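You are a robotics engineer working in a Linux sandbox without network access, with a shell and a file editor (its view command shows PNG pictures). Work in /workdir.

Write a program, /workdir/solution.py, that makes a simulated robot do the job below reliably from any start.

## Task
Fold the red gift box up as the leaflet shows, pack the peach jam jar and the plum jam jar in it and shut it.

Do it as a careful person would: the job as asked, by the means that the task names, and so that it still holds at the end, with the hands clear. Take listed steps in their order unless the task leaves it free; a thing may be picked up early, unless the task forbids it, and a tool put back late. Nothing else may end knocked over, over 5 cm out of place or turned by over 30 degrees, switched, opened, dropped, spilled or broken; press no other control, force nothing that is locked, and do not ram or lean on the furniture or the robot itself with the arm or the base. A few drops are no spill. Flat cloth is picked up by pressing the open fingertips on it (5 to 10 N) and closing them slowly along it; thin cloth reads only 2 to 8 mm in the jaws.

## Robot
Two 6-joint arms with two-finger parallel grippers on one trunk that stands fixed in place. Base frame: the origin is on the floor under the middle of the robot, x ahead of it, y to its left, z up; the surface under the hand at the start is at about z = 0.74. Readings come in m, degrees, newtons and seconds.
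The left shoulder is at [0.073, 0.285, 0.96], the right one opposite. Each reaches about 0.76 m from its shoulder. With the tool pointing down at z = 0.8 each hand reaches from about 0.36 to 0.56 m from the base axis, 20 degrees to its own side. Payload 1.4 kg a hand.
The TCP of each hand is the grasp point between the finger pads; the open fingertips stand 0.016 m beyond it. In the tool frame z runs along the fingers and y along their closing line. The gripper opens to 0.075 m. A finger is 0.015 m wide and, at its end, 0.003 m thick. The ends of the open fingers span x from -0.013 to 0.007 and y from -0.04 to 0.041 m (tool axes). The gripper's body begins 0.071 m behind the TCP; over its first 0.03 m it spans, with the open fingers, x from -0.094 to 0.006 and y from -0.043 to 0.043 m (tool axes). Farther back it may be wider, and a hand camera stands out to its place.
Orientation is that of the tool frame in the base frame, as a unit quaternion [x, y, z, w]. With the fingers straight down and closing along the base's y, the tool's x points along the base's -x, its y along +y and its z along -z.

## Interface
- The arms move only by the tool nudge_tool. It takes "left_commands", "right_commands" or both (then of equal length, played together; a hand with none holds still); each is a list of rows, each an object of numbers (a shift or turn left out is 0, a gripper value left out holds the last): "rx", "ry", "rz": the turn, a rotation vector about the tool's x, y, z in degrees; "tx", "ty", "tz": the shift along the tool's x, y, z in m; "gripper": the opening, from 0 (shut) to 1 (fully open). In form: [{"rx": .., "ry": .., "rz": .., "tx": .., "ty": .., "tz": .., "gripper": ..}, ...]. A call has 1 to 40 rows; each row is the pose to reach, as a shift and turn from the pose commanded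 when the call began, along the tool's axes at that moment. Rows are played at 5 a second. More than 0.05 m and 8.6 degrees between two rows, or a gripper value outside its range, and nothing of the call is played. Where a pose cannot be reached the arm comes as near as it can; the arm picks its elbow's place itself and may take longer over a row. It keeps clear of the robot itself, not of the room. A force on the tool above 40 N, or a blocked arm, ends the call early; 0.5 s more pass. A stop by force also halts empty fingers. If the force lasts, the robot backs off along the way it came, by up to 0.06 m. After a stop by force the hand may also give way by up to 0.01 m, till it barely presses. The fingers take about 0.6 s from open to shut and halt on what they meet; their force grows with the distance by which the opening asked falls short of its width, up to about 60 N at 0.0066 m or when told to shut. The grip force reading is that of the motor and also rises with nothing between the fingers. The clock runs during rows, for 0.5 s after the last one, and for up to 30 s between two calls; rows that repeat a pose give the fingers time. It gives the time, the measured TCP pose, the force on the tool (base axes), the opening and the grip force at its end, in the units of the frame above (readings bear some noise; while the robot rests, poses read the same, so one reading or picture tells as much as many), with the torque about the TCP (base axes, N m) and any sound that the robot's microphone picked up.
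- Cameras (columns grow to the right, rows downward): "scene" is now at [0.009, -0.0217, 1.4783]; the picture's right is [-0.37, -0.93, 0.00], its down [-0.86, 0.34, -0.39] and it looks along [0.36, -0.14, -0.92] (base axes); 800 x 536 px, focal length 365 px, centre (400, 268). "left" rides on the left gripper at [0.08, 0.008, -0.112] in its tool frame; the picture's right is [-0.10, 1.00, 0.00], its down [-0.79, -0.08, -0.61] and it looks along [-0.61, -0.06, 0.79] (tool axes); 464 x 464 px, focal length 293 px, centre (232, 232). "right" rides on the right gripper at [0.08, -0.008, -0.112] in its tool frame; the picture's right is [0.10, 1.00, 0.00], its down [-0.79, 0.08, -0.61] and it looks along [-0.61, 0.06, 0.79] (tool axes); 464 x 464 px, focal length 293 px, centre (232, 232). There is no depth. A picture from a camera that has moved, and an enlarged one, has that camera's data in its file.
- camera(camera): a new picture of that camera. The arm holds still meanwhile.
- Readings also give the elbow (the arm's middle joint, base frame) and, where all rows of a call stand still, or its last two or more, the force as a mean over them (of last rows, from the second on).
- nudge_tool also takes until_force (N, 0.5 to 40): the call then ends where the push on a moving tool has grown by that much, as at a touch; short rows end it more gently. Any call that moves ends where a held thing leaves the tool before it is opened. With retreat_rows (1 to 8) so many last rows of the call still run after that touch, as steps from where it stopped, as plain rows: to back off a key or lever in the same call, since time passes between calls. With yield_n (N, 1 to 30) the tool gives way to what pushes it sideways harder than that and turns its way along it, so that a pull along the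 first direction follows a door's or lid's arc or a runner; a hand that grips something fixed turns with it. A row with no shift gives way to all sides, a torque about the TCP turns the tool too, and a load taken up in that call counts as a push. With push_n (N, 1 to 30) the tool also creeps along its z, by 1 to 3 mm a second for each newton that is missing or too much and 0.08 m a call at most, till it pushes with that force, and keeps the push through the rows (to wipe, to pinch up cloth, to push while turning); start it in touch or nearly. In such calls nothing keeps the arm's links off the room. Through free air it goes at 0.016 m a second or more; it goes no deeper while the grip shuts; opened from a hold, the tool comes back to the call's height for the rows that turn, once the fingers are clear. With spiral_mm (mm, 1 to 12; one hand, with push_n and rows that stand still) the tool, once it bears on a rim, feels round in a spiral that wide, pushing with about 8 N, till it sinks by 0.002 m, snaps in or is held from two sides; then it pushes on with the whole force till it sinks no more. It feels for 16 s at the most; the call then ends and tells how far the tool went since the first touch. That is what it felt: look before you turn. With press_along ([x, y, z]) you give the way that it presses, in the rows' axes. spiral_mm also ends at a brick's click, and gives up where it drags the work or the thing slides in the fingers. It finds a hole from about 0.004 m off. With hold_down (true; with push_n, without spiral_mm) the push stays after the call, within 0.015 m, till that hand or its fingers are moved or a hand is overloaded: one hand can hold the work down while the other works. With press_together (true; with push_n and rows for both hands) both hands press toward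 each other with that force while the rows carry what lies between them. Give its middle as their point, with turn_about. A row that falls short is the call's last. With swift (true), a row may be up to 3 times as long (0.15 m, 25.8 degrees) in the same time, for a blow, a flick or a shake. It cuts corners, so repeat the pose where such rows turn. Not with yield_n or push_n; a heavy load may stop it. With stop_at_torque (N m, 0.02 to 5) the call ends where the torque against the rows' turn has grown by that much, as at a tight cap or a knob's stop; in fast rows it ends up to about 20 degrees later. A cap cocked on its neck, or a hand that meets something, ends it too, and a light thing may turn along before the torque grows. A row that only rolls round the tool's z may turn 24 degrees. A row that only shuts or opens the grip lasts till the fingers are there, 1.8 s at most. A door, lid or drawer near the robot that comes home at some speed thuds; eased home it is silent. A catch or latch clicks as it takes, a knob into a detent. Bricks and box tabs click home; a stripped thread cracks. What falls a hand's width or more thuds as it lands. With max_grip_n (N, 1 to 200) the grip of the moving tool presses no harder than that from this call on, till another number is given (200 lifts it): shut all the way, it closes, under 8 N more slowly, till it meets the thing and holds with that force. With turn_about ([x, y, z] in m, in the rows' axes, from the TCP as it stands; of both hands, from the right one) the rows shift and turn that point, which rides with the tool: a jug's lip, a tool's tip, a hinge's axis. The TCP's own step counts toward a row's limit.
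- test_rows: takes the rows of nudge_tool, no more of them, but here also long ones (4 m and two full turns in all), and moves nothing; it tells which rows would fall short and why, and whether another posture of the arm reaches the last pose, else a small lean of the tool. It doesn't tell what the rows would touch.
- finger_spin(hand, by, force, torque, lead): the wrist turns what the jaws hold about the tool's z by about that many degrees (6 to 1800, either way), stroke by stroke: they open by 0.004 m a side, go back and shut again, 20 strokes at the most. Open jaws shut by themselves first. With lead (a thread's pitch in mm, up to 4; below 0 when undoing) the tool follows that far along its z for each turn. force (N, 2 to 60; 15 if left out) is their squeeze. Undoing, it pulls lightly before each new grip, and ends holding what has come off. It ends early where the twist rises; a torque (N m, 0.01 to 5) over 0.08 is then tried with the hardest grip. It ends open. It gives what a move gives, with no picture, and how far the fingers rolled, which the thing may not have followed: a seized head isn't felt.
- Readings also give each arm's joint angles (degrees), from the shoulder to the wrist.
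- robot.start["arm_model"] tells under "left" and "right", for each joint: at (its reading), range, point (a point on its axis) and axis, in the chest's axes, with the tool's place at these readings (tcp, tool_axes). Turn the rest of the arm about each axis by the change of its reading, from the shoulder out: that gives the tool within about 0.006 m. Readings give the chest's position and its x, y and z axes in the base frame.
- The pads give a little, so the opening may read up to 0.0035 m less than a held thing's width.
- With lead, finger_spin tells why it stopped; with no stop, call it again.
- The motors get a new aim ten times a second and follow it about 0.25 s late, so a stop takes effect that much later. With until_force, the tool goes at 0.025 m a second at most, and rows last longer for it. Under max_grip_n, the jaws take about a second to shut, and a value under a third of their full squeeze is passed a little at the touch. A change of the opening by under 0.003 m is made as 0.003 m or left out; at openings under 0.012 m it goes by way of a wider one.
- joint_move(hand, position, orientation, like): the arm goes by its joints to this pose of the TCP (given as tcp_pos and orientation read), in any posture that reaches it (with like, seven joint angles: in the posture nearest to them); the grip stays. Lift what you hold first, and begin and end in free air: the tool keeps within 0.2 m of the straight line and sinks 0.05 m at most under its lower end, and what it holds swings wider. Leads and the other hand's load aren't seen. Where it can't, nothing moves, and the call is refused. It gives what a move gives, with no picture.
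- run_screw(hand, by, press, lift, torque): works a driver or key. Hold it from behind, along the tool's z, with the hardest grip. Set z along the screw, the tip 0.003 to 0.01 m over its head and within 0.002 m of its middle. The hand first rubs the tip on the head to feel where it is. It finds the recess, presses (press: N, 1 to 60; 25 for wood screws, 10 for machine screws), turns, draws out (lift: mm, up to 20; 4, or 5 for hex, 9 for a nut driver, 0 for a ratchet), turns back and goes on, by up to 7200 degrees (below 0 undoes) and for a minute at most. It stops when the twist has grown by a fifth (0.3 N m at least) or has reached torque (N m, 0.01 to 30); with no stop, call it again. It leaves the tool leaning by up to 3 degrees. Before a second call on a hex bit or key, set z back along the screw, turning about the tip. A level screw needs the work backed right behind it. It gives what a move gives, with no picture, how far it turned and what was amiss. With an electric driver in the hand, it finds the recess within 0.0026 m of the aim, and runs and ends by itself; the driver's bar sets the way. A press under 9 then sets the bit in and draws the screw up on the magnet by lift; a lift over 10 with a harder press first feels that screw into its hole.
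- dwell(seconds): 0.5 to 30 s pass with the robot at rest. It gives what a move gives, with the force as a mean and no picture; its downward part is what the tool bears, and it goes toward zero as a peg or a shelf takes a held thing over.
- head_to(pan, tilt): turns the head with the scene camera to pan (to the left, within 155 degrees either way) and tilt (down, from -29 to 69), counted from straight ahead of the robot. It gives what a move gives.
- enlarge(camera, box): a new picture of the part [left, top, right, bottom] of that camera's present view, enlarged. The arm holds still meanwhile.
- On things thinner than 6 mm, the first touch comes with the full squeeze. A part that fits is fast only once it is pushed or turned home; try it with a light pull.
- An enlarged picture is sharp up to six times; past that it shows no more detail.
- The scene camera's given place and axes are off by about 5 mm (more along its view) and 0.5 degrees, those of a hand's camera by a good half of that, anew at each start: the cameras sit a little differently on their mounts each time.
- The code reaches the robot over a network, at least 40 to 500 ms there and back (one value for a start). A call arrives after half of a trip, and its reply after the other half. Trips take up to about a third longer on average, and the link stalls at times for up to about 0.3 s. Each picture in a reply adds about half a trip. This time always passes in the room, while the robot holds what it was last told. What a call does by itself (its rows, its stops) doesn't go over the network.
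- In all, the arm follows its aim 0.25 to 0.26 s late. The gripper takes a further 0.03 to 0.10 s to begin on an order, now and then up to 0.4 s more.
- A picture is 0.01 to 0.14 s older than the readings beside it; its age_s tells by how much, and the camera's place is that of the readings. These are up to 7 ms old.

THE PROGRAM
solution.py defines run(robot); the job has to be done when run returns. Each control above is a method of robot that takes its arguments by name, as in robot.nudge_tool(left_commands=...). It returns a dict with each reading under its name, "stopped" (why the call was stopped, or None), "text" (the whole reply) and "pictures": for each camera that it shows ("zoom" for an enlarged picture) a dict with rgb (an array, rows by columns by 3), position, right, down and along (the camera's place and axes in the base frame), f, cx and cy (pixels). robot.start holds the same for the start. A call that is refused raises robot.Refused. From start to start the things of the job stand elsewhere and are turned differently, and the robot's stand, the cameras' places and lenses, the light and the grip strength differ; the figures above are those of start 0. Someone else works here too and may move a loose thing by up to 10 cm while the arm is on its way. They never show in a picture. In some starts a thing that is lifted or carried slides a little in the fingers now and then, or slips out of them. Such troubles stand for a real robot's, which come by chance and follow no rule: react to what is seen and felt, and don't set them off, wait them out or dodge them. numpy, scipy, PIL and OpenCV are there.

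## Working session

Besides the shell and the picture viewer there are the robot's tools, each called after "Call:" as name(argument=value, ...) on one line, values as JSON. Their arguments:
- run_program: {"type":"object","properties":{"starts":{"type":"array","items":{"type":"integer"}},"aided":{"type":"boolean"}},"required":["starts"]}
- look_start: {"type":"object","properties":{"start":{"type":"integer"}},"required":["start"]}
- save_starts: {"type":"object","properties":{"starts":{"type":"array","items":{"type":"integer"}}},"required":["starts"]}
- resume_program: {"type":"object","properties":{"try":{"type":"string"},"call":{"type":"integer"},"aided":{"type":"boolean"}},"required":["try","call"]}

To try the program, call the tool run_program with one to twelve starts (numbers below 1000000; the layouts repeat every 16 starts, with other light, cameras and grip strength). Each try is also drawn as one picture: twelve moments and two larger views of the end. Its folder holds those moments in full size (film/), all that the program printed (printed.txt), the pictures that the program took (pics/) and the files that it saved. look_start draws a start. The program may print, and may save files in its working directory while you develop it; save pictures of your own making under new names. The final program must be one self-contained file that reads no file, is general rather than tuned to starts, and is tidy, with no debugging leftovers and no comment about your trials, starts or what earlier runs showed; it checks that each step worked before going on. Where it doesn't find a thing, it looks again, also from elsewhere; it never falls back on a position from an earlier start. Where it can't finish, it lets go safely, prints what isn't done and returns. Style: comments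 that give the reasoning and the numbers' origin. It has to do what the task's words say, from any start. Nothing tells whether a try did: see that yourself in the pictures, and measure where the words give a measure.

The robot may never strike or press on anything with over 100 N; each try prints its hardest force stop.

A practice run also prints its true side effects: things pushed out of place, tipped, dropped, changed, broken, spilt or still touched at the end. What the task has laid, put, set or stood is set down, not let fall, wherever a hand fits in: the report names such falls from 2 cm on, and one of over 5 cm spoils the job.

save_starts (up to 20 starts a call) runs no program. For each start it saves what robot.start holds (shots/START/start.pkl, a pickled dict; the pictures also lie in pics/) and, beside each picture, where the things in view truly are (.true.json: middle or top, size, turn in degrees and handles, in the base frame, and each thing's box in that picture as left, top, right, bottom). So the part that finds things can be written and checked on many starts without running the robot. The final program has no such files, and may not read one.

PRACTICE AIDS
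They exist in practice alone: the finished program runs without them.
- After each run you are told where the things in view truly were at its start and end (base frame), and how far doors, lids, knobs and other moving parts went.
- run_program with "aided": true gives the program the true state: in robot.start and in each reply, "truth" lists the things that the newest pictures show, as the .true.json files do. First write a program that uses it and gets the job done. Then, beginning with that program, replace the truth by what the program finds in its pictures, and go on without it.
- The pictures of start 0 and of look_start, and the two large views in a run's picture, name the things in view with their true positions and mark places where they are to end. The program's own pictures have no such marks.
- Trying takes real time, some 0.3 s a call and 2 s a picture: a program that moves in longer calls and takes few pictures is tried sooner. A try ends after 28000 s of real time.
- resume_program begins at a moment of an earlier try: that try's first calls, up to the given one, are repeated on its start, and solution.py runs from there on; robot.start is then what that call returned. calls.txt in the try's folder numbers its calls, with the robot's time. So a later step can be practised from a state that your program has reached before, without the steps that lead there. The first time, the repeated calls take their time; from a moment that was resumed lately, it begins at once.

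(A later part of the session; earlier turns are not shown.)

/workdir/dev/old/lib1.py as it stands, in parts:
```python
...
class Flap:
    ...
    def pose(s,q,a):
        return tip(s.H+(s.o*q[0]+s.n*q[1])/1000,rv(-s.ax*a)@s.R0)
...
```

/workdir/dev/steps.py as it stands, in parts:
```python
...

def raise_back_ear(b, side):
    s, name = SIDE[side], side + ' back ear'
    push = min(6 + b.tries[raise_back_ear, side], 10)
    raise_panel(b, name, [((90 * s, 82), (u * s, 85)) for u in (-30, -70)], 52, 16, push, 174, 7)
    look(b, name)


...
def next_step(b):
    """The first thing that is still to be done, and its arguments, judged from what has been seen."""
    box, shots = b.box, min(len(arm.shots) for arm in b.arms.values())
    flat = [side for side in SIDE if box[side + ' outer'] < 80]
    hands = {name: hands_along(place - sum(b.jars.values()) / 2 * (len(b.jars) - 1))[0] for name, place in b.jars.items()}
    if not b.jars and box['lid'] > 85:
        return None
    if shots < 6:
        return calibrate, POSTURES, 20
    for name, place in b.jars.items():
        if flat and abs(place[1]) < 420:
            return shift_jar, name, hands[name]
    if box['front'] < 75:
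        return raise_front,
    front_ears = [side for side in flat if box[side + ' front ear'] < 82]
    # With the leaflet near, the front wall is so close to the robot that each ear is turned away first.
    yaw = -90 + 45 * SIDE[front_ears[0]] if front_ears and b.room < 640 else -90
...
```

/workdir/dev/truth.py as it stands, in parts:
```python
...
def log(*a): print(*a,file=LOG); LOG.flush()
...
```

```bash
cd /workdir; cat > dev/s.sh <<'EOF'
#!/bin/bash
# usage: s.sh run_start pattern nlines [occurrence]  -> compact log from the pattern on
awk -v p="$2" -v n="$3" -v k="${4:-1}" '$0~p{c++; if(c==k)f=1} f&&m<n{print; m++}' /workdir/runs/$1/log.txt | grep -v '^shot' | sed -E 's/\[ +/[/g; s/ +\]/]/g; s/  +/ /g; s/([0-9])\. /\1 /g; s/([0-9])\.\]/\1]/g; s/ (LFE|RFE|LBE|RBE)=(8[6-9]|9[0-2])//g; s/ (back|front)=(89|90|91)//g; s/; the commanded pose.*//; s/\| jars.*//' | cut -c1-${W:-200}
EOF
chmod +x dev/s.sh
for s in 2 5 11; do echo "#### $s"; dev/s.sh 059_start$s '== raise_walls' 52 | grep -v -E '^(loose|press (5|6|12|18)|under|level|see c|FIT)'; done
```

```text
#### 2
== raise_walls call 209 t483 cpu27 [379 -2] -89 front=84 lid=3 RBE=95 
pinched r t491 tip [89.9 96.9 29.8] err [0.4 -0.7 -2.2] F [-0.8 2.2 -0.4] w2.0/56 | front=83 LBE=80 | box [1 -2] 0 0
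cranked 52 r t494 tip [89 57.2 52.1] err [-0.4 1.2 -0.6] F [0.3 1.4 8] w2.0/56 | back=54 front=83 LBE=80 | box [-0 -2] 0 0
SEE-BAD look 24 0.84 [1.6 -1.1] -0.6 {'lid': 4, 'RBE': 5, 'RO': -3, 'LBE': 9}
pinched l t501 tip [-88.3 53.3 54.1] err [1.1 -1.1 1.5] F [1.5 -0.8 0.7] w2.0/55 | back=54 | box [-0 -1] 0 0
cranked 88 l t511 tip [-87.8 23.7 43] err [1.7 -2.2 0.4] F [0.2 -1.9 7.5] w2.0/56 | back=87 front=83 | box [-0 -2] 0 0
SEE-BAD look 25 0.91 [2 -0.6] -0.4 {'LBE': -10, 'LO': -4}
roll [44, 0, 0] r t523 tip [183.3 8.5 75.5] err [0.1 0.5 0.6] F [1.5 -0 -1.1] w0.0/43 | back=88 front=83 RI=10 RO=32 RT=11 | box [0 0] 0 1
roll [85, 8, 0] r t527 tip [100.3 6.9 117.6] err [-0.8 -1.1 0.3] F [1.4 -0.4 -0.7] w0.0/43 | back=88 RI=6 RO=83 RT=6 | box [-1 0] 0 1
roll [90, 50, 0] r t529 tip [85.7 7.1 92.5] err [-5.6 -0.9 5.2] F [0.7 1.4 2.2] w70.0/0 | back=88 RI=14 RO=90 RT=35 | box [-2 -2] -1 0
roll [90, 90, 10] r t530 tip [73.1 7.6 53.8] err [2.7 -0.4 0.1] F [-0.8 -1.3 4] w56.4/1 | back=88 RFE=93 RI=19 RO=87 RT=86 | box [-2 -2] -1 0
roll [90, 90, 40] r t532 tip [89.9 10.2 38.1] err [16.1 2.2 -3.8] F [0.7 2 1.1] w42.8/3 | back=88 RI=74 RO=89 RT=83 RW=5 | box [-1 1] 1 0
 TEXT ['stopped in row 6 (right hand): the held thing left the tool
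roll [90, 90, 82] r t536 tip [90.1 28.1 29.6] err [3.2 -4.1 1.1] F [-1.7 -2.9 5.2] w14.6/4 | back=88 front=84 RI=105 RO=90 RT=70 | box [1 11] 6 0
clamped r t538 tip [92.4 28.2 28.6] err [2.5 -5.8 0.6] F [2.7 -5.7 5.3] w8.8/56 | back=88 front=84 RI=107 RO=90 RT=73 | box [1 11] 5 0
 TEXT ['heard: click, click']
press 24 r t546 tip [90.8 32.9 18.3] err [0.9 -1.1 6.3] F [1 -8.4 29.1] w10.2/7 | back=88 front=87 RI=96 RO=90 RT=84 | box [1 11] 6 0
held r t550 tip [91 35 22] err [1.1 1 2] F [2 -2.8 2.6] w9.2/56 | back=88 front=88 RI=95 RO=90 RT=85 | box [0 12] 5 0
see look 26 0.89 [2.3 -0.8] -0.2 {'RT': -4, 'RI': 4}
== side1 call 246 t556 cpu29 [397 0] -87 front=88 RO=90 RT=81 RI=99 
roll [44, 0, 0] l t569 tip [-183.5 6.7 72] err [-0.2 -1.3 -2.9] F [-1.5 -0.1 0] w0.0/43 | back=88 front=88 LI=11 LO=30 LT=12 RI=95 RO=90 RT=85 | box [0 1] -1 1
roll [85, 8, 0] l t572 tip [-99.2 4.1 114.9] err [1.9 -3.9 -2.4] F [-1.8 0.1 -0.7] w0.0/42 | back=88 LI=6 LO=83 LT=6 RI=95 RO=90 RT=85 | box [0 1] -1 1
roll [90, 50, 0] l t574 tip [-85 3.9 88] err [6.3 -4.1 0.6] F [-0.5 0.5 2.2] w70.0/0 | back=88 LI=14 LO=90 LT=38 RI=96 RO=90 RT=85 | box [0 1] -1 0
roll [90, 90, 10] l t576 tip [-72.8 2.8 51.6] err [-2.5 -5.2 -2] F [-0.9 -0.3 3] w56.4/1 | front=88 LI=21 LO=84 LT=88 RI=96 RO=90 RT=85 | box [0 1] -1 0
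roll [90, 90, 40] l t578 tip [-78.2 4.1 37.5] err [-4.5 -3.9 -4.4] F [0.1 0.3 1.8] w43.2/0 | front=88 LI=57 LO=88 LT=85 RI=96 RO=90 RT=85 | box [0 1] -1 0
 TEXT ['stopped in row 6 (left hand): the held thing left the tool
roll [90, 90, 82] l t582 tip [-84 21.3 28.5] err [2.8 -10.9 0] F [1.6 -4.6 6.7] w15.0/6 | back=88 front=88 LI=101 LO=89 LT=73 RI=96 RO=90 RT=85 | box [3 8] -4 0
clamped l t584 tip [-87.2 21.7 28.5] err [2.7 -12.3 0.5] F [-0.9 -5.2 6.2] w8.8/56 | back=87 front=86 LI=110 LO=90 LT=70 RI=96 RO=90 RT=85 | box [3 8] -4 0
 TEXT ['heard: click, click']
press 24 l t592 tip [-85.8 27 16] err [4.1 -7 4] F [-1 -9 31.6] w9.9/6 | back=88 front=88 LI=90 LO=90 LT=91 RI=96 RO=90 RT=85 | box [3 8] -4 0
held l t596 tip [-86.6 32.7 19.5] err [3.3 -1.3 -0.5] F [0.8 -1.7 0.4] w8.8/56 | LI=90 LO=90 LT=90 RI=96 RO=90 RT=85 | box [3 8] -4 0
 TEXT ['stopped in row 15 (right hand): the held thing left the tool
SEE-BAD look 27 0.00 [-167.3 359.8] 63.8 {'RO': 5, 'RT': -5, 'LT': -8, 'LI': 8, 'RI': 5}
#### 5
== raise_walls call 205 t522 cpu35 [383 1] -90 front=87 back=-3 lid=4 RBE=96 
pinched r t530 tip [89.9 97.7 34.6] err [0.4 -0.2 2.9] F [0.1 0.9 -0.3] w2.2/50 | front=86 | box [2 -1] 0 0
cranked 51 r t533 tip [88.5 59.2 54.5] err [-0.9 2.8 1.8] F [1.2 1.9 7.2] w2.0/50 | back=54 front=86 | box [2 1] 0 0
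see look 24 0.94 [1.6 0] 0.3 {'RBE': 5, 'RO': -3, 'lid': 4}
pinched l t541 tip [-89.2 56.4 53.9] err [0.2 0.5 1.2] F [1.2 0.7 0.7] w2.2/57 | back=54 | box [-0 -3] 0 0
cranked 88 l t552 tip [-87.9 29.2 44.9] err [1.6 3.3 2.3] F [0.5 2 5.2] w2.0/58 | front=86 | box [-1 1] 1 1
SEE-BAD look 25 0.84 [2.2 -1] -0.6 {'RBE': 8, 'LO': -3}
roll [44, 0, 0] r t565 tip [183.1 8 74.5] err [-0.2 -0 -0.5] F [0.7 -0.4 -0.4] w0.0/45 | front=86 RI=11 RO=31 RT=12 | box [-0 -1] 0 1
roll [85, 8, 0] r t568 tip [99.8 6.9 118] err [-1.3 -1.1 0.7] F [2 -1.1 -0.6] w0.0/44 | RI=6 RO=83 RT=6 | box [-0 -1] -1 1
roll [90, 50, 0] r t571 tip [83.6 8.5 92.9] err [-7.9 0.5 5.3] F [-0 -0.1 2.6] w70.1/0 | RI=14 RO=90 RT=38 | box [-1 -1] -1 1
roll [90, 90, 10] r t572 tip [74.6 8.1 55.3] err [4.3 0.1 1.3] F [0.3 -0.5 4.1] w56.3/0 | RI=16 RO=83 RT=90 | box [-1 -1] 0 0
roll [90, 90, 40] r t575 tip [78.4 9.2 42.1] err [4.7 1.2 0.1] F [-1.4 -0.2 1.3] w42.6/1 | RI=53 RO=88 RT=86 | box [-2 -1] 0 0
 TEXT ['stopped in row 6 (right hand): the held thing left the tool
roll [90, 90, 82] r t579 tip [88.4 30.2 33] err [1.6 -2 4.5] F [-1.2 -4.3 8.8] w14.4/6 | LBE=85 RI=104 RO=90 RT=70 | box [0 10] 6 0
clamped r t581 tip [91 30.4 32.9] err [1.1 -3.6 4.9] F [4.1 -4.9 9.4] w9.0/58 | LBE=85 RI=112 RO=90 RT=68 | box [0 10] 6 0
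 TEXT ['heard: click, click']
press 24 r t590 tip [87.7 35.6 18.4] err [-2.2 1.6 6.4] F [0.7 -6.1 28.9] w10.7/5 | front=88 LBE=85 RI=97 RO=90 RT=83 | box [0 10] 6 0
held r t594 tip [88.6 33.4 20.9] err [-1.3 -0.6 0.9] F [1.6 -2.8 2.9] w9.2/58 | RI=94 RO=90 RT=86 | box [-2 9] 5 0
see look 26 0.90 [2.1 0.2] -0.2 {'RI': 5, 'RT': -5}
== side1 call 242 t601 cpu38 [398 3] -87 front=88 RO=90 RT=81 RI=99 
TROUBLE raise_walls Unfit('box') t601 [('raise_walls', 1534), ('roll_side', 1517)]
SEE-BAD look 27 0.00 [17.9 410.3] 34.8 {'tuck': 88, 'RO': 15, 'RI': -21, 'lid': 7, 'RT': 25, 'back': 24, 'front': -10}
SEE-BAD look 28 0.17 [61.7 -38.4] 4.0 {'LFE': -88, 'RBE': -53, 'RO': -20, 'LBE': -27, 'RI': -22, 'lid': -3, 'RT': -14, 'back': -16, 'front': -15, 'RW': 45}
ERROR Failed('the plum jar is not to be seen') [('run', 1089), ('main', 1766), ('work', 1749), ('take_stock', 1706), ('find_jars', 928)]
#### 11
== raise_walls call 216 t546 cpu34 [382 -1] -88 front=86 RBE=95 
pinched r t555 tip [87.7 96.5 32.1] err [-1.8 -0.9 -0.2] F [1.4 -0.9 0.3] w2.0/59 | front=86 LBE=79 | box [-2 -0] 0 0
cranked 48 r t558 tip [87.3 60.8 51] err [-2.2 1.6 -1.6] F [-0.4 0.9 7.5] w2.0/58 | back=50 front=85 LBE=79 | box [-2 1] -1 0
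SEE-BAD look 26 0.85 [1.1 0.4] 0.0 {'LBE': 7, 'back': -3, 'RBE': 7, 'lid': 6}
pinched l t566 tip [-88.7 57.4 53.5] err [0.7 -0.4 0.8] F [-0.2 0.3 0.4] w2.2/50 | back=50 | box [0 0] 0 0
cranked 88 l t577 tip [-87.8 26.4 43.1] err [1.7 0.5 0.5] F [1.2 0.2 6.8] w2.1/50 | back=88 front=85 | box [0 1] 0 0
SEE-BAD look 27 0.92 [2.1 0.7] -0.1 {'LBE': -11, 'LO': -4}
roll [44, 0, 0] r t590 tip [184 7.2 74.4] err [0.7 -0.8 -0.6] F [2 0.4 -1.1] w0.0/46 | back=87 front=85 RI=10 RO=32 RT=11 | box [-1 0] 0 1
roll [85, 8, 0] r t594 tip [99.4 6.3 117] err [-1.7 -1.7 -0.3] F [1.3 -0.6 -0.3] w0.0/45 | back=87 RI=6 RO=83 RT=6 | box [-1 0] 0 1
roll [90, 50, 0] r t596 tip [81.4 6.7 93.1] err [-9.9 -1.3 5.7] F [0.1 0.4 1.7] w70.5/0 | back=87 RI=14 RO=90 RT=35 | box [-3 -2] -1 0
roll [90, 90, 10] r t598 tip [71.6 6.4 53.5] err [1.2 -1.6 -0.2] F [0.5 -0.5 3.3] w56.4/1 | back=87 RFE=94 RI=16 RO=85 RT=89 | box [-3 -2] -1 0
roll [90, 90, 40] r t599 tip [88.9 10.7 38.1] err [15.2 2.7 -3.8] F [3.4 0.4 2.3] w40.7/3 | back=87 RI=84 RO=88 RT=75 RW=7 | box [-1 2] 2 0
 TEXT ['stopped in row 6 (right hand): the held thing left the tool
roll [90, 90, 82] r t604 tip [91.1 26.9 28] err [4.3 -5.3 -0.4] F [-1.2 -1.4 0.9] w16.5/3 | back=87 front=86 LBE=85 RI=102 RO=90 RT=72 | box [3 8] 5 0
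clamped r t605 tip [92.5 26.4 27.5] err [2.6 -7.6 -0.5] F [2.8 -4.9 4.8] w9.1/59 | back=88 front=86 RI=108 RO=90 RT=72 | box [2 8] 5 0
 TEXT ['heard: click, click']
press 24 r t615 tip [91 30.8 16.9] err [1.1 -3.2 4.9] F [-0 -9.3 29.7] w10.1/7 | back=88 front=88 RI=96 RO=90 RT=84 | box [2 8] 5 0
held r t619 tip [91.3 32.4 20.1] err [1.4 -1.6 0.1] F [2 -2.4 3.5] w9.1/59 | back=88 front=88 RI=96 RO=90 RT=84 | box [1 8] 5 0
see look 28 0.91 [1.4 0.9] -0.0 {'RI': 3, 'RT': -3}
== side1 call 253 t625 cpu36 [395 2] -87 front=88 back=88 RO=90 RT=81 RI=99 
roll [44, 0, 0] l t639 tip [-184.4 5.8 72.8] err [-1.2 -2.2 -2.1] F [-0.9 0.1 -0.5] w0.0/46 | back=88 front=88 LI=13 LO=28 LT=14 RI=96 RO=90 RT=84 | box [3 1] -2 0
roll [85, 8, 0] l t642 tip [-98.7 4.9 115.4] err [2.4 -3.1 -1.9] F [-1.5 -1.4 -0.5] w0.0/46 | back=88 LI=6 LO=83 LT=7 RI=96 RO=90 RT=84 | box [3 1] -2 0
roll [90, 50, 0] l t644 tip [-84.3 4 89.3] err [7 -4 2] F [-0.8 -0.9 1.6] w69.8/0 | back=88 LI=14 LO=90 LT=37 RI=96 RO=90 RT=84 | box [3 1] -2 0
roll [90, 90, 10] l t646 tip [-74.8 3.1 52.4] err [-4.5 -4.9 -1.3] F [-3 -2.5 5] w55.8/0 | front=88 LI=26 LO=82 LT=85 RI=96 RO=90 RT=84 | box [3 1] -2 0
roll [90, 90, 40] l t648 tip [-78 4.2 37.1] err [-4.2 -3.8 -4.7] F [0.8 0.7 0.9] w42.6/1 | front=88 LI=57 LO=88 LT=87 RI=96 RO=90 RT=84 | box [3 1] -2 0
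 TEXT ['stopped in row 6 (left hand): the held thing left the tool
roll [90, 90, 82] l t653 tip [-84 18.2 29.1] err [2.8 -14.1 0.6] F [2.2 -4.6 6.6] w14.3/6 | back=88 front=88 LI=102 LO=90 LT=72 RI=96 RO=90 RT=84 | box [4 6] -4 0
clamped l t655 tip [-87.2 19.4 29.1] err [2.7 -14.6 1.1] F [-1.4 -5.1 6.7] w8.5/59 | back=87 front=86 LI=111 LO=90 LT=69 RI=96 RO=90 RT=84 | box [4 6] -4 0
 TEXT ['heard: click, click']
press 24 l t664 tip [-85 25 16.2] err [4.9 -9 4.2] F [2.2 -11.5 31.4] w9.4/5 | back=88 front=88 LI=90 LO=90 LT=90 RI=96 RO=90 RT=84 | box [5 6] -4 0
held l t668 tip [-86 29.4 20.3] err [3.9 -4.6 0.3] F [1.1 -2.3 2.7] w8.8/60 | LI=91 LO=90 LT=90 RI=96 RO=90 RT=84 | box [4 6] -4 0
SEE-BAD look 29 0.00 [24.1 411.2] 35.0 {'RT': 27, 'RI': -22, 'RO': 5, 'LT': -7}
SEE-BAD look 30 0.08 [80.8 -39.2] -6.4 
```

```bash
cd /workdir; for s in 0 1 2 3 4 5 6 7 8 9 10 11; do echo $s $(stat -c %y runs/059_start$s/data/sag001.pkl | cut -c12-19) $(stat -c %y runs/059_start$s/log.txt | cut -c12-19) $(grep -o ' t[0-9]*' runs/059_start$s/log.txt | tail -1); done; stat -c %y solution.py; grep -h 'FIT roll_side' runs/059_start{2,5,10,11}/log.txt; for s in 4 7 8; do echo "#### $s"; dev/s.sh 059_start$s '== raise_walls' 10; done
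```

```text
0 04:20:03 04:50:28 t882
1 04:20:50 04:33:40 t
2 04:20:00 04:47:11 t
3 04:19:25 04:44:59 t
4 04:20:01 04:46:37 t730
5 04:19:21 04:43:58 t
6 04:20:03 04:43:39 t656
7 04:19:21 04:45:31 t
8 04:20:55 04:48:41 t771
9 04:19:22 04:48:24 t799
10 04:20:54 04:53:15 t
11 04:20:49 04:48:30 t
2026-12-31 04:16:53.664537582 +0000
FIT roll_side.work [26, 40] 
FIT roll_side.work [26, 40] 
FIT roll_side.work [30, 40] 
FIT roll_side.work [30, 40] 
FIT roll_side.work [30, 40] 
FIT roll_side.work [26, 40] 
FIT roll_side.work [26, 40] 
#### 4
== raise_walls call 198 t484 cpu23 [387 4] -89 front=85 LBE=96 LT=-3 RBE=96 
FIT raise_back.stage ['right', 0, '.'] 
see confirm 21 0.76 [0.1 -0.1] -0.4 {'LBE': 21}
pinched r t492 tip [90.3 95.6 31.3] err [0.8 -1.4 -1.5] F [0.2 -0.2 0.3] w2.0/56 | front=83 LBE=75 | box [2 1] -1 0
cranked 49 r t496 tip [89.3 59.7 52.4] err [-0.1 1.2 -0.3] F [0.1 2.5 5.3] w2.0/56 | back=50 front=83 LBE=75 | box [2 1] -2 0
SEE-BAD look 22 0.87 [1 0.4] 0.5 {'RBE': 7, 'LBE': 21, 'lid': 3}
FIT raise_back.stage ['left', 5, 'right'] 
pinched l t503 tip [-95.1 56.7 72.4] err [-5.7 -1.4 19.7] F [-0.8 -1.9 6.7] w0.0/12 | back=50 LBE=80 | box [0 0] 0 0
TROUBLE raise_walls Failed('the left hand missed the card') t503 [('raise_walls', 1527), ('raise_back', 1438), ('stage', 1425), ('pinch', 1235)]
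FIT let_go.<lambda> ['.'] 
#### 7
== raise_walls call 193 t472 cpu25 [331 1] -90 front=87 LBE=95 RBE=95 
FIT raise_back.stage ['right', -12, '.'] 
see confirm 21 0.81 [0.4 0.5] 0.2 {'RI': 3, 'LBE': 20}
pinched r t480 tip [89.5 96.3 34.8] err [0 -0.7 1.9] F [-0.4 0.4 -0.3] w1.9/58 | front=86 LBE=75 | box [3 -0] 0 0
cranked 61 r t483 tip [86.3 42.1 53.9] err [-3.2 -5.6 1.9] F [-0.8 -1.9 9.1] w1.9/58 | back=54 front=85 LBE=75 | box [1 -19] 3 0
SEE-BAD look 22 0.79 [1.7 0.8] -0.2 {'RO': -3, 'RBE': 4, 'LBE': 22}
FIT raise_back.stage ['left', 9, 'right'] 
pinched l t490 tip [-90.3 49.3 73.2] err [-0.9 -5 20.5] F [-0.7 -1.3 8.8] w0.0/25 | back=54 | box [0 0] 0 0
TROUBLE raise_walls Failed('the left hand missed the card') t490 [('raise_walls', 1527), ('raise_back', 1438), ('stage', 1425), ('pinch', 1235)]
FIT let_go.<lambda> ['.'] 
#### 8
== raise_walls call 205 t518 cpu24 [388 1] -90 front=86 LBE=95 RBE=96 
FIT raise_back.stage ['right', 4, '.'] 
see confirm 23 0.78 [-0.7 0.6] -0.7 {'LBE': 20, 'RI': 3}
pinched r t527 tip [88.4 97.4 35.8] err [-1 0.4 2.9] F [0.2 0.9 1.1] w2.0/54 | front=84 LBE=75 | box [1 1] 1 0
cranked 45 r t530 tip [86.9 68.2 56.8] err [-2.5 6.2 4.3] F [-0.1 2.1 5.5] w2.0/55 | back=46 front=84 LBE=75 | box [-0 9] 1 1
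SEE-BAD look 24 0.79 [0.9 0.1] -0.0 {'LBE': 20, 'lid': 3, 'RBE': 6}
FIT raise_back.stage ['left', 2, 'right'] 
pinched l t537 tip [-92.9 62.2 73] err [-3.5 1.5 20.4] F [-0.5 0.8 7.7] w0.0/41 | back=46 LBE=82 | box [-0 1] 0 0
TROUBLE raise_walls Failed('the left hand missed the card') t537 [('raise_walls', 1527), ('raise_back', 1438), ('stage', 1425), ('pinch', 1235)]
FIT let_go.<lambda> ['.'] 
```

```bash
cd /workdir; for s in 0 3 6 9; do echo "#### $s"; dev/s.sh 059_start$s '== raise_walls' 9; done
```

```text
#### 0
== raise_walls call 200 t546 cpu24 [282 0] -89 front=84 lid=3 LBE=97 RBE=96 RT=3 
FIT raise_back.stage ['right', -16, '.'] 
see confirm 25 0.93 [1.7 -0.1] -0.2 {'back': -3, 'RT': 3, 'lid': 3}
pinched r t555 tip [90.6 99.3 32.9] err [1.2 1.6 1] F [0.6 0.3 -0.9] w2.0/58 | front=84 | box [2 -1] 0 0
cranked 64 r t559 tip [89 34.2 48.8] err [-0.4 -11.2 -2.7] F [2.2 -3.5 15.9] w2.1/59 | back=23 front=84 | box [2 -63] 1 0
SEE-BAD look 26 0.80 [1.1 -0.4] 0.1 {'RBE': 5, 'LBE': 8, 'RT': 3}
see look 27 0.94 [1.4 -0.6] 0.2 {'RO': -3}
TROUBLE raise_walls Unfit('box') t559 [('raise_walls', 1527), ('raise_back', 1438)]
FIT let_go.<lambda> ['.'] 
#### 3
== raise_walls call 199 t537 cpu23 [313 3] -90 front=86 lid=3 LBE=83 RBE=95 
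FIT raise_back.stage ['right', -8, '.'] 
see confirm 25 0.95 [-0 0.2] 0.0 {'lid': 3}
pinched r t547 tip [89.4 98.5 34.6] err [0 0.9 2.6] F [-0.8 0.7 1.1] w1.9/58 | front=86 LBE=83 | box [0 -1] 0 0
cranked 56 r t550 tip [88.7 37.5 47] err [-0.8 -15 -5.6] F [-0.1 -2.9 12.3] w2.1/57 | back=18 front=86 LBE=83 | box [2 -62] 2 0
SEE-BAD look 26 0.35 [-11.7 -2.8] -3.6 {'back': 25, 'RBE': 5, 'lid': 4, 'LBE': -4}
see look 27 0.91 [0.9 -0.3] -0.4 {'RO': -3}
TROUBLE raise_walls Unfit('box') t550 [('raise_walls', 1527), ('raise_back', 1438)]
FIT let_go.<lambda> ['.'] 
#### 6
== raise_walls call 188 t479 cpu21 [323 -1] -90 front=88 LBE=93 RBE=96 
FIT raise_back.stage ['right', -8, '.'] 
see confirm 21 0.81 [0.5 0.7] 0.4 
pinched r t488 tip [89.7 97.5 33] err [0.3 0.7 -0.1] F [-0.4 0.7 -0.1] w2.0/57 | front=86 LBE=93 | box [2 0] 0 0
cranked 57 r t492 tip [89.3 35.7 48.3] err [-0.2 -15.4 -4.2] F [0.6 -4.6 12.5] w2.0/57 | back=24 front=87 LBE=93 | box [2 -59] 3 0
see look 22 0.86 [0.6 0.4] -0.5 {'RO': 3, 'RBE': 6}
see look 23 0.89 [1.4 0.4] -0.4 {'RBE': 6}
TROUBLE raise_walls Unfit('box') t492 [('raise_walls', 1527), ('raise_back', 1438)]
FIT let_go.<lambda> ['.'] 
#### 9
== raise_walls call 223 t591 cpu28 [313 -1] -89 front=86 lid=3 LBE=99 RBE=95 
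FIT raise_back.stage ['right', -16, '.'] 
see confirm 27 0.87 [0.2 0.9] -0.2 {'lid': 3, 'LBE': 8, 'RT': 3}
pinched r t601 tip [89.4 97.9 32.9] err [0 0.5 0.6] F [-0.6 2.2 0.3] w2.0/56 | front=86 | box [1 -1] 0 0
cranked 64 r t604 tip [88.2 32.5 47.8] err [-1.2 -12.5 -3.7] F [0.4 -2.1 13.2] w2.0/56 | back=23 front=86 | box [2 -63] 1 0
see look 28 0.71 [0.3 0.8] 0.4 {'LBE': 6, 'RBE': 5}
SEE-BAD look 29 0.79 [0.8 0.5] 0.5 {'RO': -3, 'LBE': 7, 'RBE': 5}
TROUBLE raise_walls Unfit('box') t604 [('raise_walls', 1527), ('raise_back', 1438)]
FIT let_go.<lambda> ['.'] 
```

```bash
cd /workdir; for s in 0 1 2 3 4 5 6 7 8 9 10 11; do echo "#### $s"; awk '/== raise_walls/{exit} /TROUBLE|SEE-BAD|TEXT|ERROR/{print} /^==/{printf "%s ", $2} END{print ""}' runs/059_start$s/log.txt | sed -E 's/turn_front_ear/FE/g; s/raise_back_ear/BE/g; s/shift_jar_[a-z]*_/J/g; s/calibrate/cal/g; s/_left/l/g; s/_right/r/g' | cut -c1-260; done; grep -h 'jar seen' runs/059_start*/log.txt | awk '{print $3,$4}' | sort | awk '{printf "%s ", $2} END{print ""}'
```

```text
#### 0
cal Jleft raise_front raise_front raise_front slide cal FEl slide FEr SEE-BAD look 18 0.86 [ 1.4 -0.6] -0.8 {'LBE': 15, 'LO': -3, 'LT': 4}
slide BEl BEr 
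#### 1
cal cal cal cal Jleft raise_front   TEXT ['stopped in row 31 (left hand): the arm was blocked (hand on something outside); the commanded pose is now the measured one']
TROUBLE raise_front Failed('stopped in row 31 (left hand): the arm was blocked (hand on something outside); the commanded pose is now the measured one') t245 [('BE', 1360), ('raise_panel', 1354), ('lift_edge', 1178), ('braced', 1136), ('move', 554)]
raise_front   TEXT ['stopped in row 26 (right hand): the force on the tool passed its limit at 45 N (the readings are from after the stop); the commanded pose is now the measured one']
TROUBLE raise_front Failed('stopped in row 26 (right hand): the force on the tool passed its limit at 45 N (the readings are from after the stop); the commanded pose is now the measured one') t289 [('BE', 1360), ('raise_panel', 1354), ('fold_over', 1211), ('br
raise_front   TEXT ['stopped in row 29 (left hand): the arm was blocked (hand on something outside); the commanded pose is now the measured one']
TROUBLE raise_front Failed('stopped in row 29 (left hand): the arm was blocked (hand on something outside); the commanded pose is now the measured one') t322 [('raise_front', 1376), ('BE', 1360), ('raise_panel', 1354), ('brace', 1120), ('move', 554)]
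raise_front   TEXT ['stopped in row 29 (left hand): the arm was blocked (hand on something outside); the commanded pose is now the measured one']
TROUBLE raise_front Failed('stopped in row 29 (left hand): the arm was blocked (hand on something outside); the commanded pose is now the measured one') t347 [('raise_front', 1376), ('BE', 1360), ('raise_panel', 1354), ('brace', 1120), ('move', 554)]
raise_front   TEXT ['stopped in row 29 (left hand): the arm was blocked (hand on something outside); the commanded pose is now the measured one']
TROUBLE raise_front Failed('stopped in row 29 (left hand): the arm was blocked (hand on something outside); the commanded pose is now the measured one') t373 [('raise_front', 1376), ('BE', 1360), ('raise_panel', 1354), ('brace', 1120), ('move', 554)]
raise_front   TEXT ['stopped in row 29 (left hand): the arm was blocked (hand on something outside); the commanded pose is now the measured one']
TROUBLE raise_front Failed('stopped in row 29 (left hand): the arm was blocked (hand on something outside); the commanded pose is now the measured one') t398 [('raise_front', 1376), ('BE', 1360), ('raise_panel', 1354), ('brace', 1120), ('move', 554)]
raise_front ERROR Failed('raise front keeps failing') [('run', 1089), ('main', 1766), ('work', 1756)]

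#### 2
cal Jleft Jright raise_front raise_front raise_front slide cal FEl FEl FEr FEr BEr 
#### 3
cal Jright raise_front raise_front raise_front slide cal FEl slide FEr SEE-BAD look 18 0.90 [-0.   0.2] 0.2 {'LT': 3, 'LBE': 15}
slide BEl BEr SEE-BAD look 24 0.90 [-0.   0.1] 0.0 {'RT': 3, 'LBE': 17}

#### 4
cal Jleft Jright raise_front slide SEE-BAD look 6 0.76 [-0.7  0.8] -0.1 {'RO': 3, 'LO': 3, 'LFE': 9}
cal FEl FEl FEr FEr BEl BEr 
#### 5
cal Jleft Jright raise_front raise_front raise_front slide cal FEl FEl FEr FEr BEr 
#### 6
cal Jleft Jright raise_front slide cal FEl slide FEr slide BEl BEr 
#### 7
cal Jleft raise_front slide cal FEl FEl FEr FEr BEl BEr 
#### 8
cal Jleft Jright raise_front slide slide cal FEl FEl FEr FEr BEl BEr 
#### 9
cal Jleft Jright raise_front raise_front raise_front raise_front slide cal FEl slide FEr SEE-BAD look 20 0.88 [0.5 0.2] -0.3 {'LT': 3, 'LO': -3, 'LBE': 17, 'LW': -3}
slide BEl BEr 
#### 10
cal Jleft Jright raise_front slide slide cal FEl FEl FEr FEr BEl BEr 
#### 11
cal Jleft Jright raise_front raise_front raise_front raise_front slide cal FEl FEl FEr FEr BEr 
0.45 0.68 0.72 0.73 0.73 0.74 0.74 0.74 0.75 0.76 0.77 0.78 0.76 0.76 0.78 0.78 0.81 0.82 0.84 0.85 0.85 0.86 
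```

```bash
cd /workdir; grep -v '^shot' runs/059_start1/log.txt | sed -E 's/\[ +/[/g; s/  +/ /g' | cut -c1-220 | head -70; grep -c '^shot' runs/059_start1/log.txt; grep '^shot' runs/059_start1/log.txt | cut -c1-60 | head -50 | awk '{printf "%s %s; ", $2, $4}'
```

```text
survey [-6.6 -1. ] -0.2 room 776.0 vs 780
== calibrate call 7 t2 cpu1 [516. -171.] 17 | jars {} 
see look 1 0.92 [-0.6 0.2] 0.0 
see look 2 0.91 [-0.6 0.1] 0.0 
== calibrate call 44 t69 cpu4 [516. -171.] 17 | jars {} 
see look 3 0.90 [-0.5 0.1] 0.0 
== calibrate call 63 t103 cpu6 [516. -171.] 17 tuck=3 | jars {} 
see look 4 0.91 [-0.5 0.1] 0.0 
see look 5 0.90 [-0.5 0.1] 0.0 
== calibrate call 100 t168 cpu10 [516. -171.] 17 tuck=5 | jars {} 
see look 6 0.90 [-0.5 0.1] 0.0 
== shift_jar_peach_left call 119 t202 cpu12 [516. -171.] 17 tuck=5 | jars {} 
FIT shift_jar.carry [0, 0] 
jar seen peach 0.45 vs scene [0. 0.] vs truth [0.9 -0.4]
jar l t209 tip [21.7 453.1 13.1] err [-0.6 -0.6 1.1] F [0.4 -0. -0.9] w51.8/27 | | box [0. -0.] 0 0
down l t214 tip [27.6 641.4 13.2] err [1. 0.8 2.2] F [-0.1 0.7 2.9] w51.8/27 | | box [0. -0.] 0 0
== raise_front call 128 t218 cpu12 [516. -171.] 17 tuck=5 | jars {} 
FIT raise_panel.work [[-90, 82], [30, 85], 'right', [0.34, -0.41, -0.85], 40] 
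see confirm 7 0.88 [-0.8 0.6] 0.1 {'tuck': 4, 'LW': 3}
brace l t231 tip [28. 83.7 10.5] err [-2. -1.3 4.6] F [1.5 -1.7 17.3] w40.0/0 | | box [0. -0.] 0 0
FIT raise_panel.work.<lambda> [[-0.29, 0.96, 0.0], -8] 
 TEXT ['stopped in row 31 (left hand): the arm was blocked (hand on something outside); the commanded pose is now the measured one']
TROUBLE raise_front Failed('stopped in row 31 (left hand): the arm was blocked (hand on something outside); the commanded pose is now the measured one') t245 [('raise_back_ear', 1360), ('raise_panel', 1354), ('lift_edge'
FIT let_go.<lambda> ['.'] 
FIT let_go.<lambda> ['.'] 
see look 8 0.90 [-0.2 -0.1] -0.0 
== raise_front call 142 t260 cpu18 [517. -171.] 17 tuck=8 LBE=12 LW=3 RW=3 | jars {} 
FIT raise_panel.work [[-90, 82], [30, 85], 'right', [0.09, -0.52, -0.85], 40] 
see confirm 9 0.89 [-0.4 0.2] -0.0 {'tuck': 6, 'LW': 3, 'RW': 4}
brace l t277 tip [30.3 85.4 10.6] err [0.3 0.4 4.7] F [1.1 0.3 16.6] w40.0/0 | LBE=10 | box [0. -0.] 0 0
FIT raise_panel.work.<lambda> [[-0.29, 0.96, 0.0], 0] 
 TEXT ['stopped in row 26 (right hand): the force on the tool passed its limit at 45 N (the readings are from after the stop); the commanded pose is now the measured one']
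TROUBLE raise_front Failed('stopped in row 26 (right hand): the force on the tool passed its limit at 45 N (the readings are from after the stop); the commanded pose is now the measured one') t289 [('raise_back_ear', 136
FIT let_go.<lambda> ['.'] 
FIT let_go.<lambda> ['.'] 
see look 10 0.91 [-1. 0.7] 0.0 
== raise_front call 156 t305 cpu22 [544. -165.] 16 tuck=8 LBE=13 LW=3 RW=3 | jars {} 
FIT raise_panel.work [[-90, 82], [30, 85], 'right', [0.34, -0.41, -0.85], 40] 
see confirm 11 0.90 [-1.4 1.3] 0.1 {'tuck': 4, 'LW': 3, 'RW': 3}
 TEXT ['stopped in row 29 (left hand): the arm was blocked (hand on something outside); the commanded pose is now the measured one']
TROUBLE raise_front Failed('stopped in row 29 (left hand): the arm was blocked (hand on something outside); the commanded pose is now the measured one') t322 [('raise_front', 1376), ('raise_back_ear', 1360), ('raise_pane
FIT let_go.<lambda> ['.'] 
see look 12 0.89 [-0.4 0.1] -0.1 
== raise_front call 165 t331 cpu26 [545. -166.] 16 tuck=8 LBE=13 LW=3 RW=3 | jars {} 
FIT raise_panel.work [[-90, 82], [30, 85], 'right', [0.34, -0.41, -0.85], 40] 
see confirm 13 0.89 [-0.8 0.6] -0.0 {'tuck': 4, 'LW': 3, 'RW': 3}
 TEXT ['stopped in row 29 (left hand): the arm was blocked (hand on something outside); the commanded pose is now the measured one']
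TROUBLE raise_front Failed('stopped in row 29 (left hand): the arm was blocked (hand on something outside); the commanded pose is now the measured one') t347 [('raise_front', 1376), ('raise_back_ear', 1360), ('raise_pane
FIT let_go.<lambda> ['.'] 
see look 14 0.90 [-1. 0.4] -0.2 
== raise_front call 174 t356 cpu30 [545. -167.] 16 tuck=5 LBE=13 LW=3 | jars {} 
FIT raise_panel.work [[-90, 82], [30, 85], 'right', [0.34, -0.41, -0.85], 40] 
see confirm 15 0.89 [-1.4 1.1] -0.1 {'LW': 3}
 TEXT ['stopped in row 29 (left hand): the arm was blocked (hand on something outside); the commanded pose is now the measured one']
TROUBLE raise_front Failed('stopped in row 29 (left hand): the arm was blocked (hand on something outside); the commanded pose is now the measured one') t373 [('raise_front', 1376), ('raise_back_ear', 1360), ('raise_pane
FIT let_go.<lambda> ['.'] 
see look 16 0.90 [-0.9 0.3] -0.2 
== raise_front call 183 t382 cpu34 [546. -167.] 16 tuck=5 LBE=13 LW=3 | jars {} 
FIT raise_panel.work [[-90, 82], [30, 85], 'right', [0.34, -0.41, -0.85], 40] 
see confirm 17 0.89 [-1.3 0.9] -0.1 
 TEXT ['stopped in row 29 (left hand): the arm was blocked (hand on something outside); the commanded pose is now the measured one']
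TROUBLE raise_front Failed('stopped in row 29 (left hand): the arm was blocked (hand on something outside); the commanded pose is now the measured one') t398 [('raise_front', 1376), ('raise_back_ear', 1360), ('raise_pane
FIT let_go.<lambda> ['.'] 
see look 18 0.91 [-0.7 0.2] -0.2 
== raise_front call 192 t407 cpu37 [546. -167.] 16 tuck=5 LBE=13 LW=3 RW=3 | jars {} 
ERROR Failed('raise front keeps failing') [('run', 1089), ('main', 1766), ('work', 1756)]
48
l 168/203; l 133/160; l 207/270; l 165/214; l 184/239; l 83/89; l 73/75; l 192/271; r 75/120; r 105/259; r 113/259; r 70/140; r 72/154; r 89/266; r 65/189; r 94/257; r 83/139; r 102/259; r 109/258; r 152/243; r 70/160; r 80/262; r 55/168; r 76/261; l 82/83; l 206/261; l 200/272; l 159/210; l 177/238; l 82/88; l 68/75; l 204/283; r 75/127; r 83/260; r 95/248; r 147/247; r 73/157; r 73/260; r 55/169; r 89/261; r 78/129; r 90/261; r 100/256; r 159/243; r 74/183; r 77/263; r 48/146; r 81/264; 
```

```bash
cd /workdir; grep '^shot r' runs/059_start1/log.txt | head -16 | sed -E 's/\[ +/[/g; s/  +/ /g' | cut -c1-90; ls runs/059_start1/pics | grep -E 'right.*png' | head -20 | tr '\n' ' '; cat dev/mont.py; cat dev/vis.py
```

```text
shot r found 75/120 off [3.8 4.3 -0.3] [2.2 -2.9 -1. ] lag [-0.1 -0.2 0.3 -0.3 0.1 -0.1] d
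shot r found 105/259 off [-1.3 -0.5 0.2] [0.1 -0.4 0.1] lag [-0.1 0.4 0.1 -0.2 -0.3 -0.2] 
shot r found 113/259 off [-0.3 -0.1 0.4] [-0.2 0.3 0.1] lag [-0.5 -0.5 0.2 0.2 0.1 -0.5] d
shot r found 70/140 off [-0.8 -1. 1.7] [-0.2 -0.6 -0. ] lag [0.1 0.3 -0.1 0. -0.1 0.4] dp 
shot r found 72/154 off [-0. -2.4 1.9] [-0.2 -0.7 -0.1] lag [-0.1 0.1 -0.6 0.2 0.2 0. ] dp
shot r found 89/266 off [-1.8 -0.7 -1.8] [-0.1 -0.3 0. ] lag [-0.1 -0.6 0.5 -0.1 -0.3 -0.4
shot r found 65/189 off [-0.7 -0.3 -0.5] [0.1 -0.3 -0. ] lag [0.2 -0.2 0.7 -0.6 0.2 -0.1] 
shot r found 94/257 off [-2.6 -1. 2.1] [0.3 0. 0.1] lag [-0.1 0.2 -0.6 1.2 0.1 -0.1] dp [-
shot r found 83/139 off [-0.2 0.2 0.2] [0.1 0. -0. ] lag [0.2 -0.2 0.3 -0. 0.1 0.3] dp [-1
shot r found 102/259 off [-0.9 -1. 0.4] [-0.1 -0.4 0. ] lag [-0.6 0.2 0.3 -0.2 -0.3 -0.4] 
shot r found 109/258 off [-0.3 -0.5 0.8] [0. 0. -0.2] lag [-0.2 0. -0.3 0.3 0.2 -0.2] dp [
shot r found 152/243 off [-0. -0.9 1.6] [-0.1 -0.4 0.2] lag [0.1 0.3 -0.4 0.2 0.3 0.5] dp 
shot r found 70/160 off [-4. -2.8 7.4] [-1. 0.4 -0.6] lag [-0. -0.6 0.7 -0.5 0.1 0.1] dp [
shot r found 80/262 off [-0.2 -0.6 0.7] [-0.2 -0.3 0.2] lag [-0. -0.6 0.2 0.1 -0.1 -0.4] d
shot r found 55/168 off [0.3 -1.2 2. ] [0. -0.4 0.1] lag [0. -0. 0.6 -0.5 0.1 -0.3] dp [-0
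shot r found 76/261 off [-2.2 -0.4 0.5] [0.3 0.2 -0.1] lag [-0. 0. 0.1 0.2 -0.1 0.1] dp [-
000_right.png 032_right.png 034_right.png 037_right.png 039_right.png 042_right.png 045_right.png 047_right.png 050_right.png 055_right.png 058_right.png 060_right.png 063_right.png 065_right.png 068_right.png 070_right.png 073_right.png 100_right.png 102_right.png 105_right.png import sys, glob
from PIL import Image, ImageDraw
def mont(files,out,cols=2,w=800):
    ims=[Image.open(f).convert('RGB') for f in files]
    h=max(int(i.height*w/i.width) for i in ims)
    rows=(len(ims)+cols-1)//cols
    M=Image.new('RGB',(cols*w,rows*h))
    for k,(i,f) in enumerate(zip(ims,files)):
        i=i.resize((w,int(i.height*w/i.width)),Image.LANCZOS); ImageDraw.Draw(i).text((3,3),f.split('/')[-1],fill=(255,255,0))
        M.paste(i,((k%cols)*w,(k//cols)*h))
    M.save(out)
if __name__=='__main__':
    mont(sys.argv[3:],'pics/m.png',int(sys.argv[1]),int(sys.argv[2]))
import pickle,sys,os,json,time,numpy as np,cv2
np.set_printoptions(precision=1,suppress=True,linewidth=200)
exec(compile(open('/workdir/dev/core.py').read(),'/workdir/dev/core.py','exec')); exec(compile(open('/workdir/dev/sight.py').read(),'/workdir/dev/sight.py','exec'))
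def draw(v,box,scale=1,text=''):
    im=cv2.resize((v.rgb*(.6+.4*v.free[...,None])).astype('u1'),None,fx=scale,fy=scale,interpolation=cv2.INTER_CUBIC); i,P,px,n,z=v.edges(box)
    for p,d in zip(px,v.offsets(px,n,2)): cv2.circle(im,tuple(np.round(((p+.5)*scale-.5)*16).astype(int).tolist()),18,(0,255,0) if abs(d)<1.5 else (0,120,255),-1,shift=4)
    cv2.putText(im,text,(4,16),0,.5,(255,255,0),1); return im[...,::-1]
def sheet(ims,cols,w):
    ims=[cv2.resize(i,(w,int(i.shape[0]*w/i.shape[1])),interpolation=cv2.INTER_AREA) for i in ims]; h=max(i.shape[0] for i in ims)
    ims=[np.pad(i,((0,h-i.shape[0]),(0,0),(0,0))) for i in ims]; ims+=[ims[0]*0]*(-len(ims)%cols)
    cv2.imwrite('/workdir/pics/m.png',np.vstack([np.hstack(ims[k:k+cols]) for k in range(0,len(ims),cols)]))
def balls_of(r):
    arms=[Arm(n,r) for n in SIDE]; return [shape(a.name,*a.q,a.width) for a in arms]
def true_box(things):
    t=[t for t in things if t['name']=='red gift box'][0]; return Box(turn(Z,t['yaw']),(t['centre'][0]*1000,t['centre'][1]*1000,TABLE))
```

```bash
cd /workdir; python3 dev/mont.py 3 400 runs/059_start1/pics/034_right.png runs/059_start1/pics/045_right.png $(ls runs/059_start1/pics/*_left.png | sed -n 4p)
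```

```text
(no output)
```

View /workdir/pics/m.png

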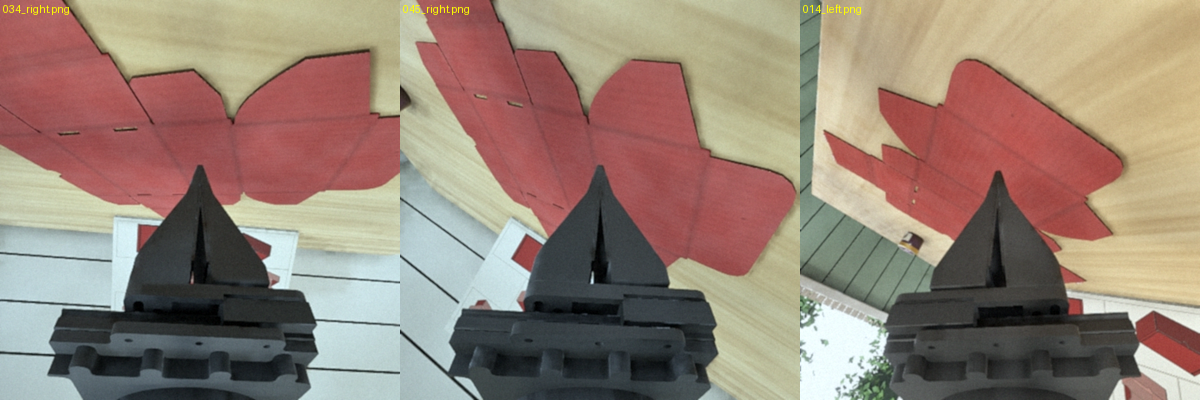

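```bash
cd /workdir; cat > /tmp/a.py <<'EOF'
import glob,cv2,numpy as np
for s in range(12):
    out=[]
    for cam in ('left','right','zoom'):
        fs=sorted(glob.glob(f'runs/059_start{s}/pics/*_{cam}.png'))[1:6]
        L=[];H=[]
        for f in fs:
            im=cv2.GaussianBlur(cv2.imread(f)[...,::-1].astype('f4'),(0,0),1); r,g,b=im.transpose(2,0,1)
            red=(r-g)/(r+g+12); warm=(r-b)/(r+b+12); ok=(warm>0.1)&(r>60)
            v=red[ok]; c=np.array([0.05,0.4])
            for _ in range(6): m=v>c.mean(); c=np.array([np.median(v[~m]),np.median(v[m])])
            L.append(c[0]);H.append(c[1])
        out.append('%s wood %.2f card %.2f-%.2f'%(cam[0],np.median(L),min(H),max(H)))
    print(s,' | '.join(out))
EOF
python3 /tmp/a.py
```

```text
0 l wood 0.08 card 0.37-0.38 | r wood 0.10 card 0.38-0.39 | z wood 0.09 card 0.38-0.39
1 l wood 0.05 card 0.33-0.33 | r wood 0.01 card 0.28-0.29 | z wood 0.08 card 0.36-0.36
2 l wood 0.10 card 0.38-0.39 | r wood 0.10 card 0.38-0.39 | z wood 0.14 card 0.42-0.43
3 l wood 0.12 card 0.41-0.42 | r wood 0.13 card 0.42-0.43 | z wood 0.12 card 0.40-0.41
4 l wood 0.07 card 0.35-0.36 | r wood 0.09 card 0.37-0.38 | z wood 0.09 card 0.38-0.39
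5 l wood 0.08 card 0.37-0.38 | r wood 0.09 card 0.37-0.38 | z wood 0.09 card 0.37-0.38
6 l wood 0.09 card 0.37-0.38 | r wood 0.10 card 0.38-0.39 | z wood 0.09 card 0.38-0.39
7 l wood 0.09 card 0.36-0.37 | r wood 0.12 card 0.39-0.40 | z wood 0.11 card 0.39-0.40
8 l wood 0.10 card 0.38-0.39 | r wood 0.10 card 0.39-0.40 | z wood 0.11 card 0.40-0.40
9 l wood 0.11 card 0.40-0.41 | r wood 0.10 card 0.39-0.40 | z wood 0.08 card 0.37-0.38
10 l wood 0.09 card 0.37-0.39 | r wood 0.10 card 0.38-0.39 | z wood 0.09 card 0.38-0.38
11 l wood 0.08 card 0.37-0.37 | r wood 0.09 card 0.37-0.37 | z wood 0.11 card 0.39-0.39
```

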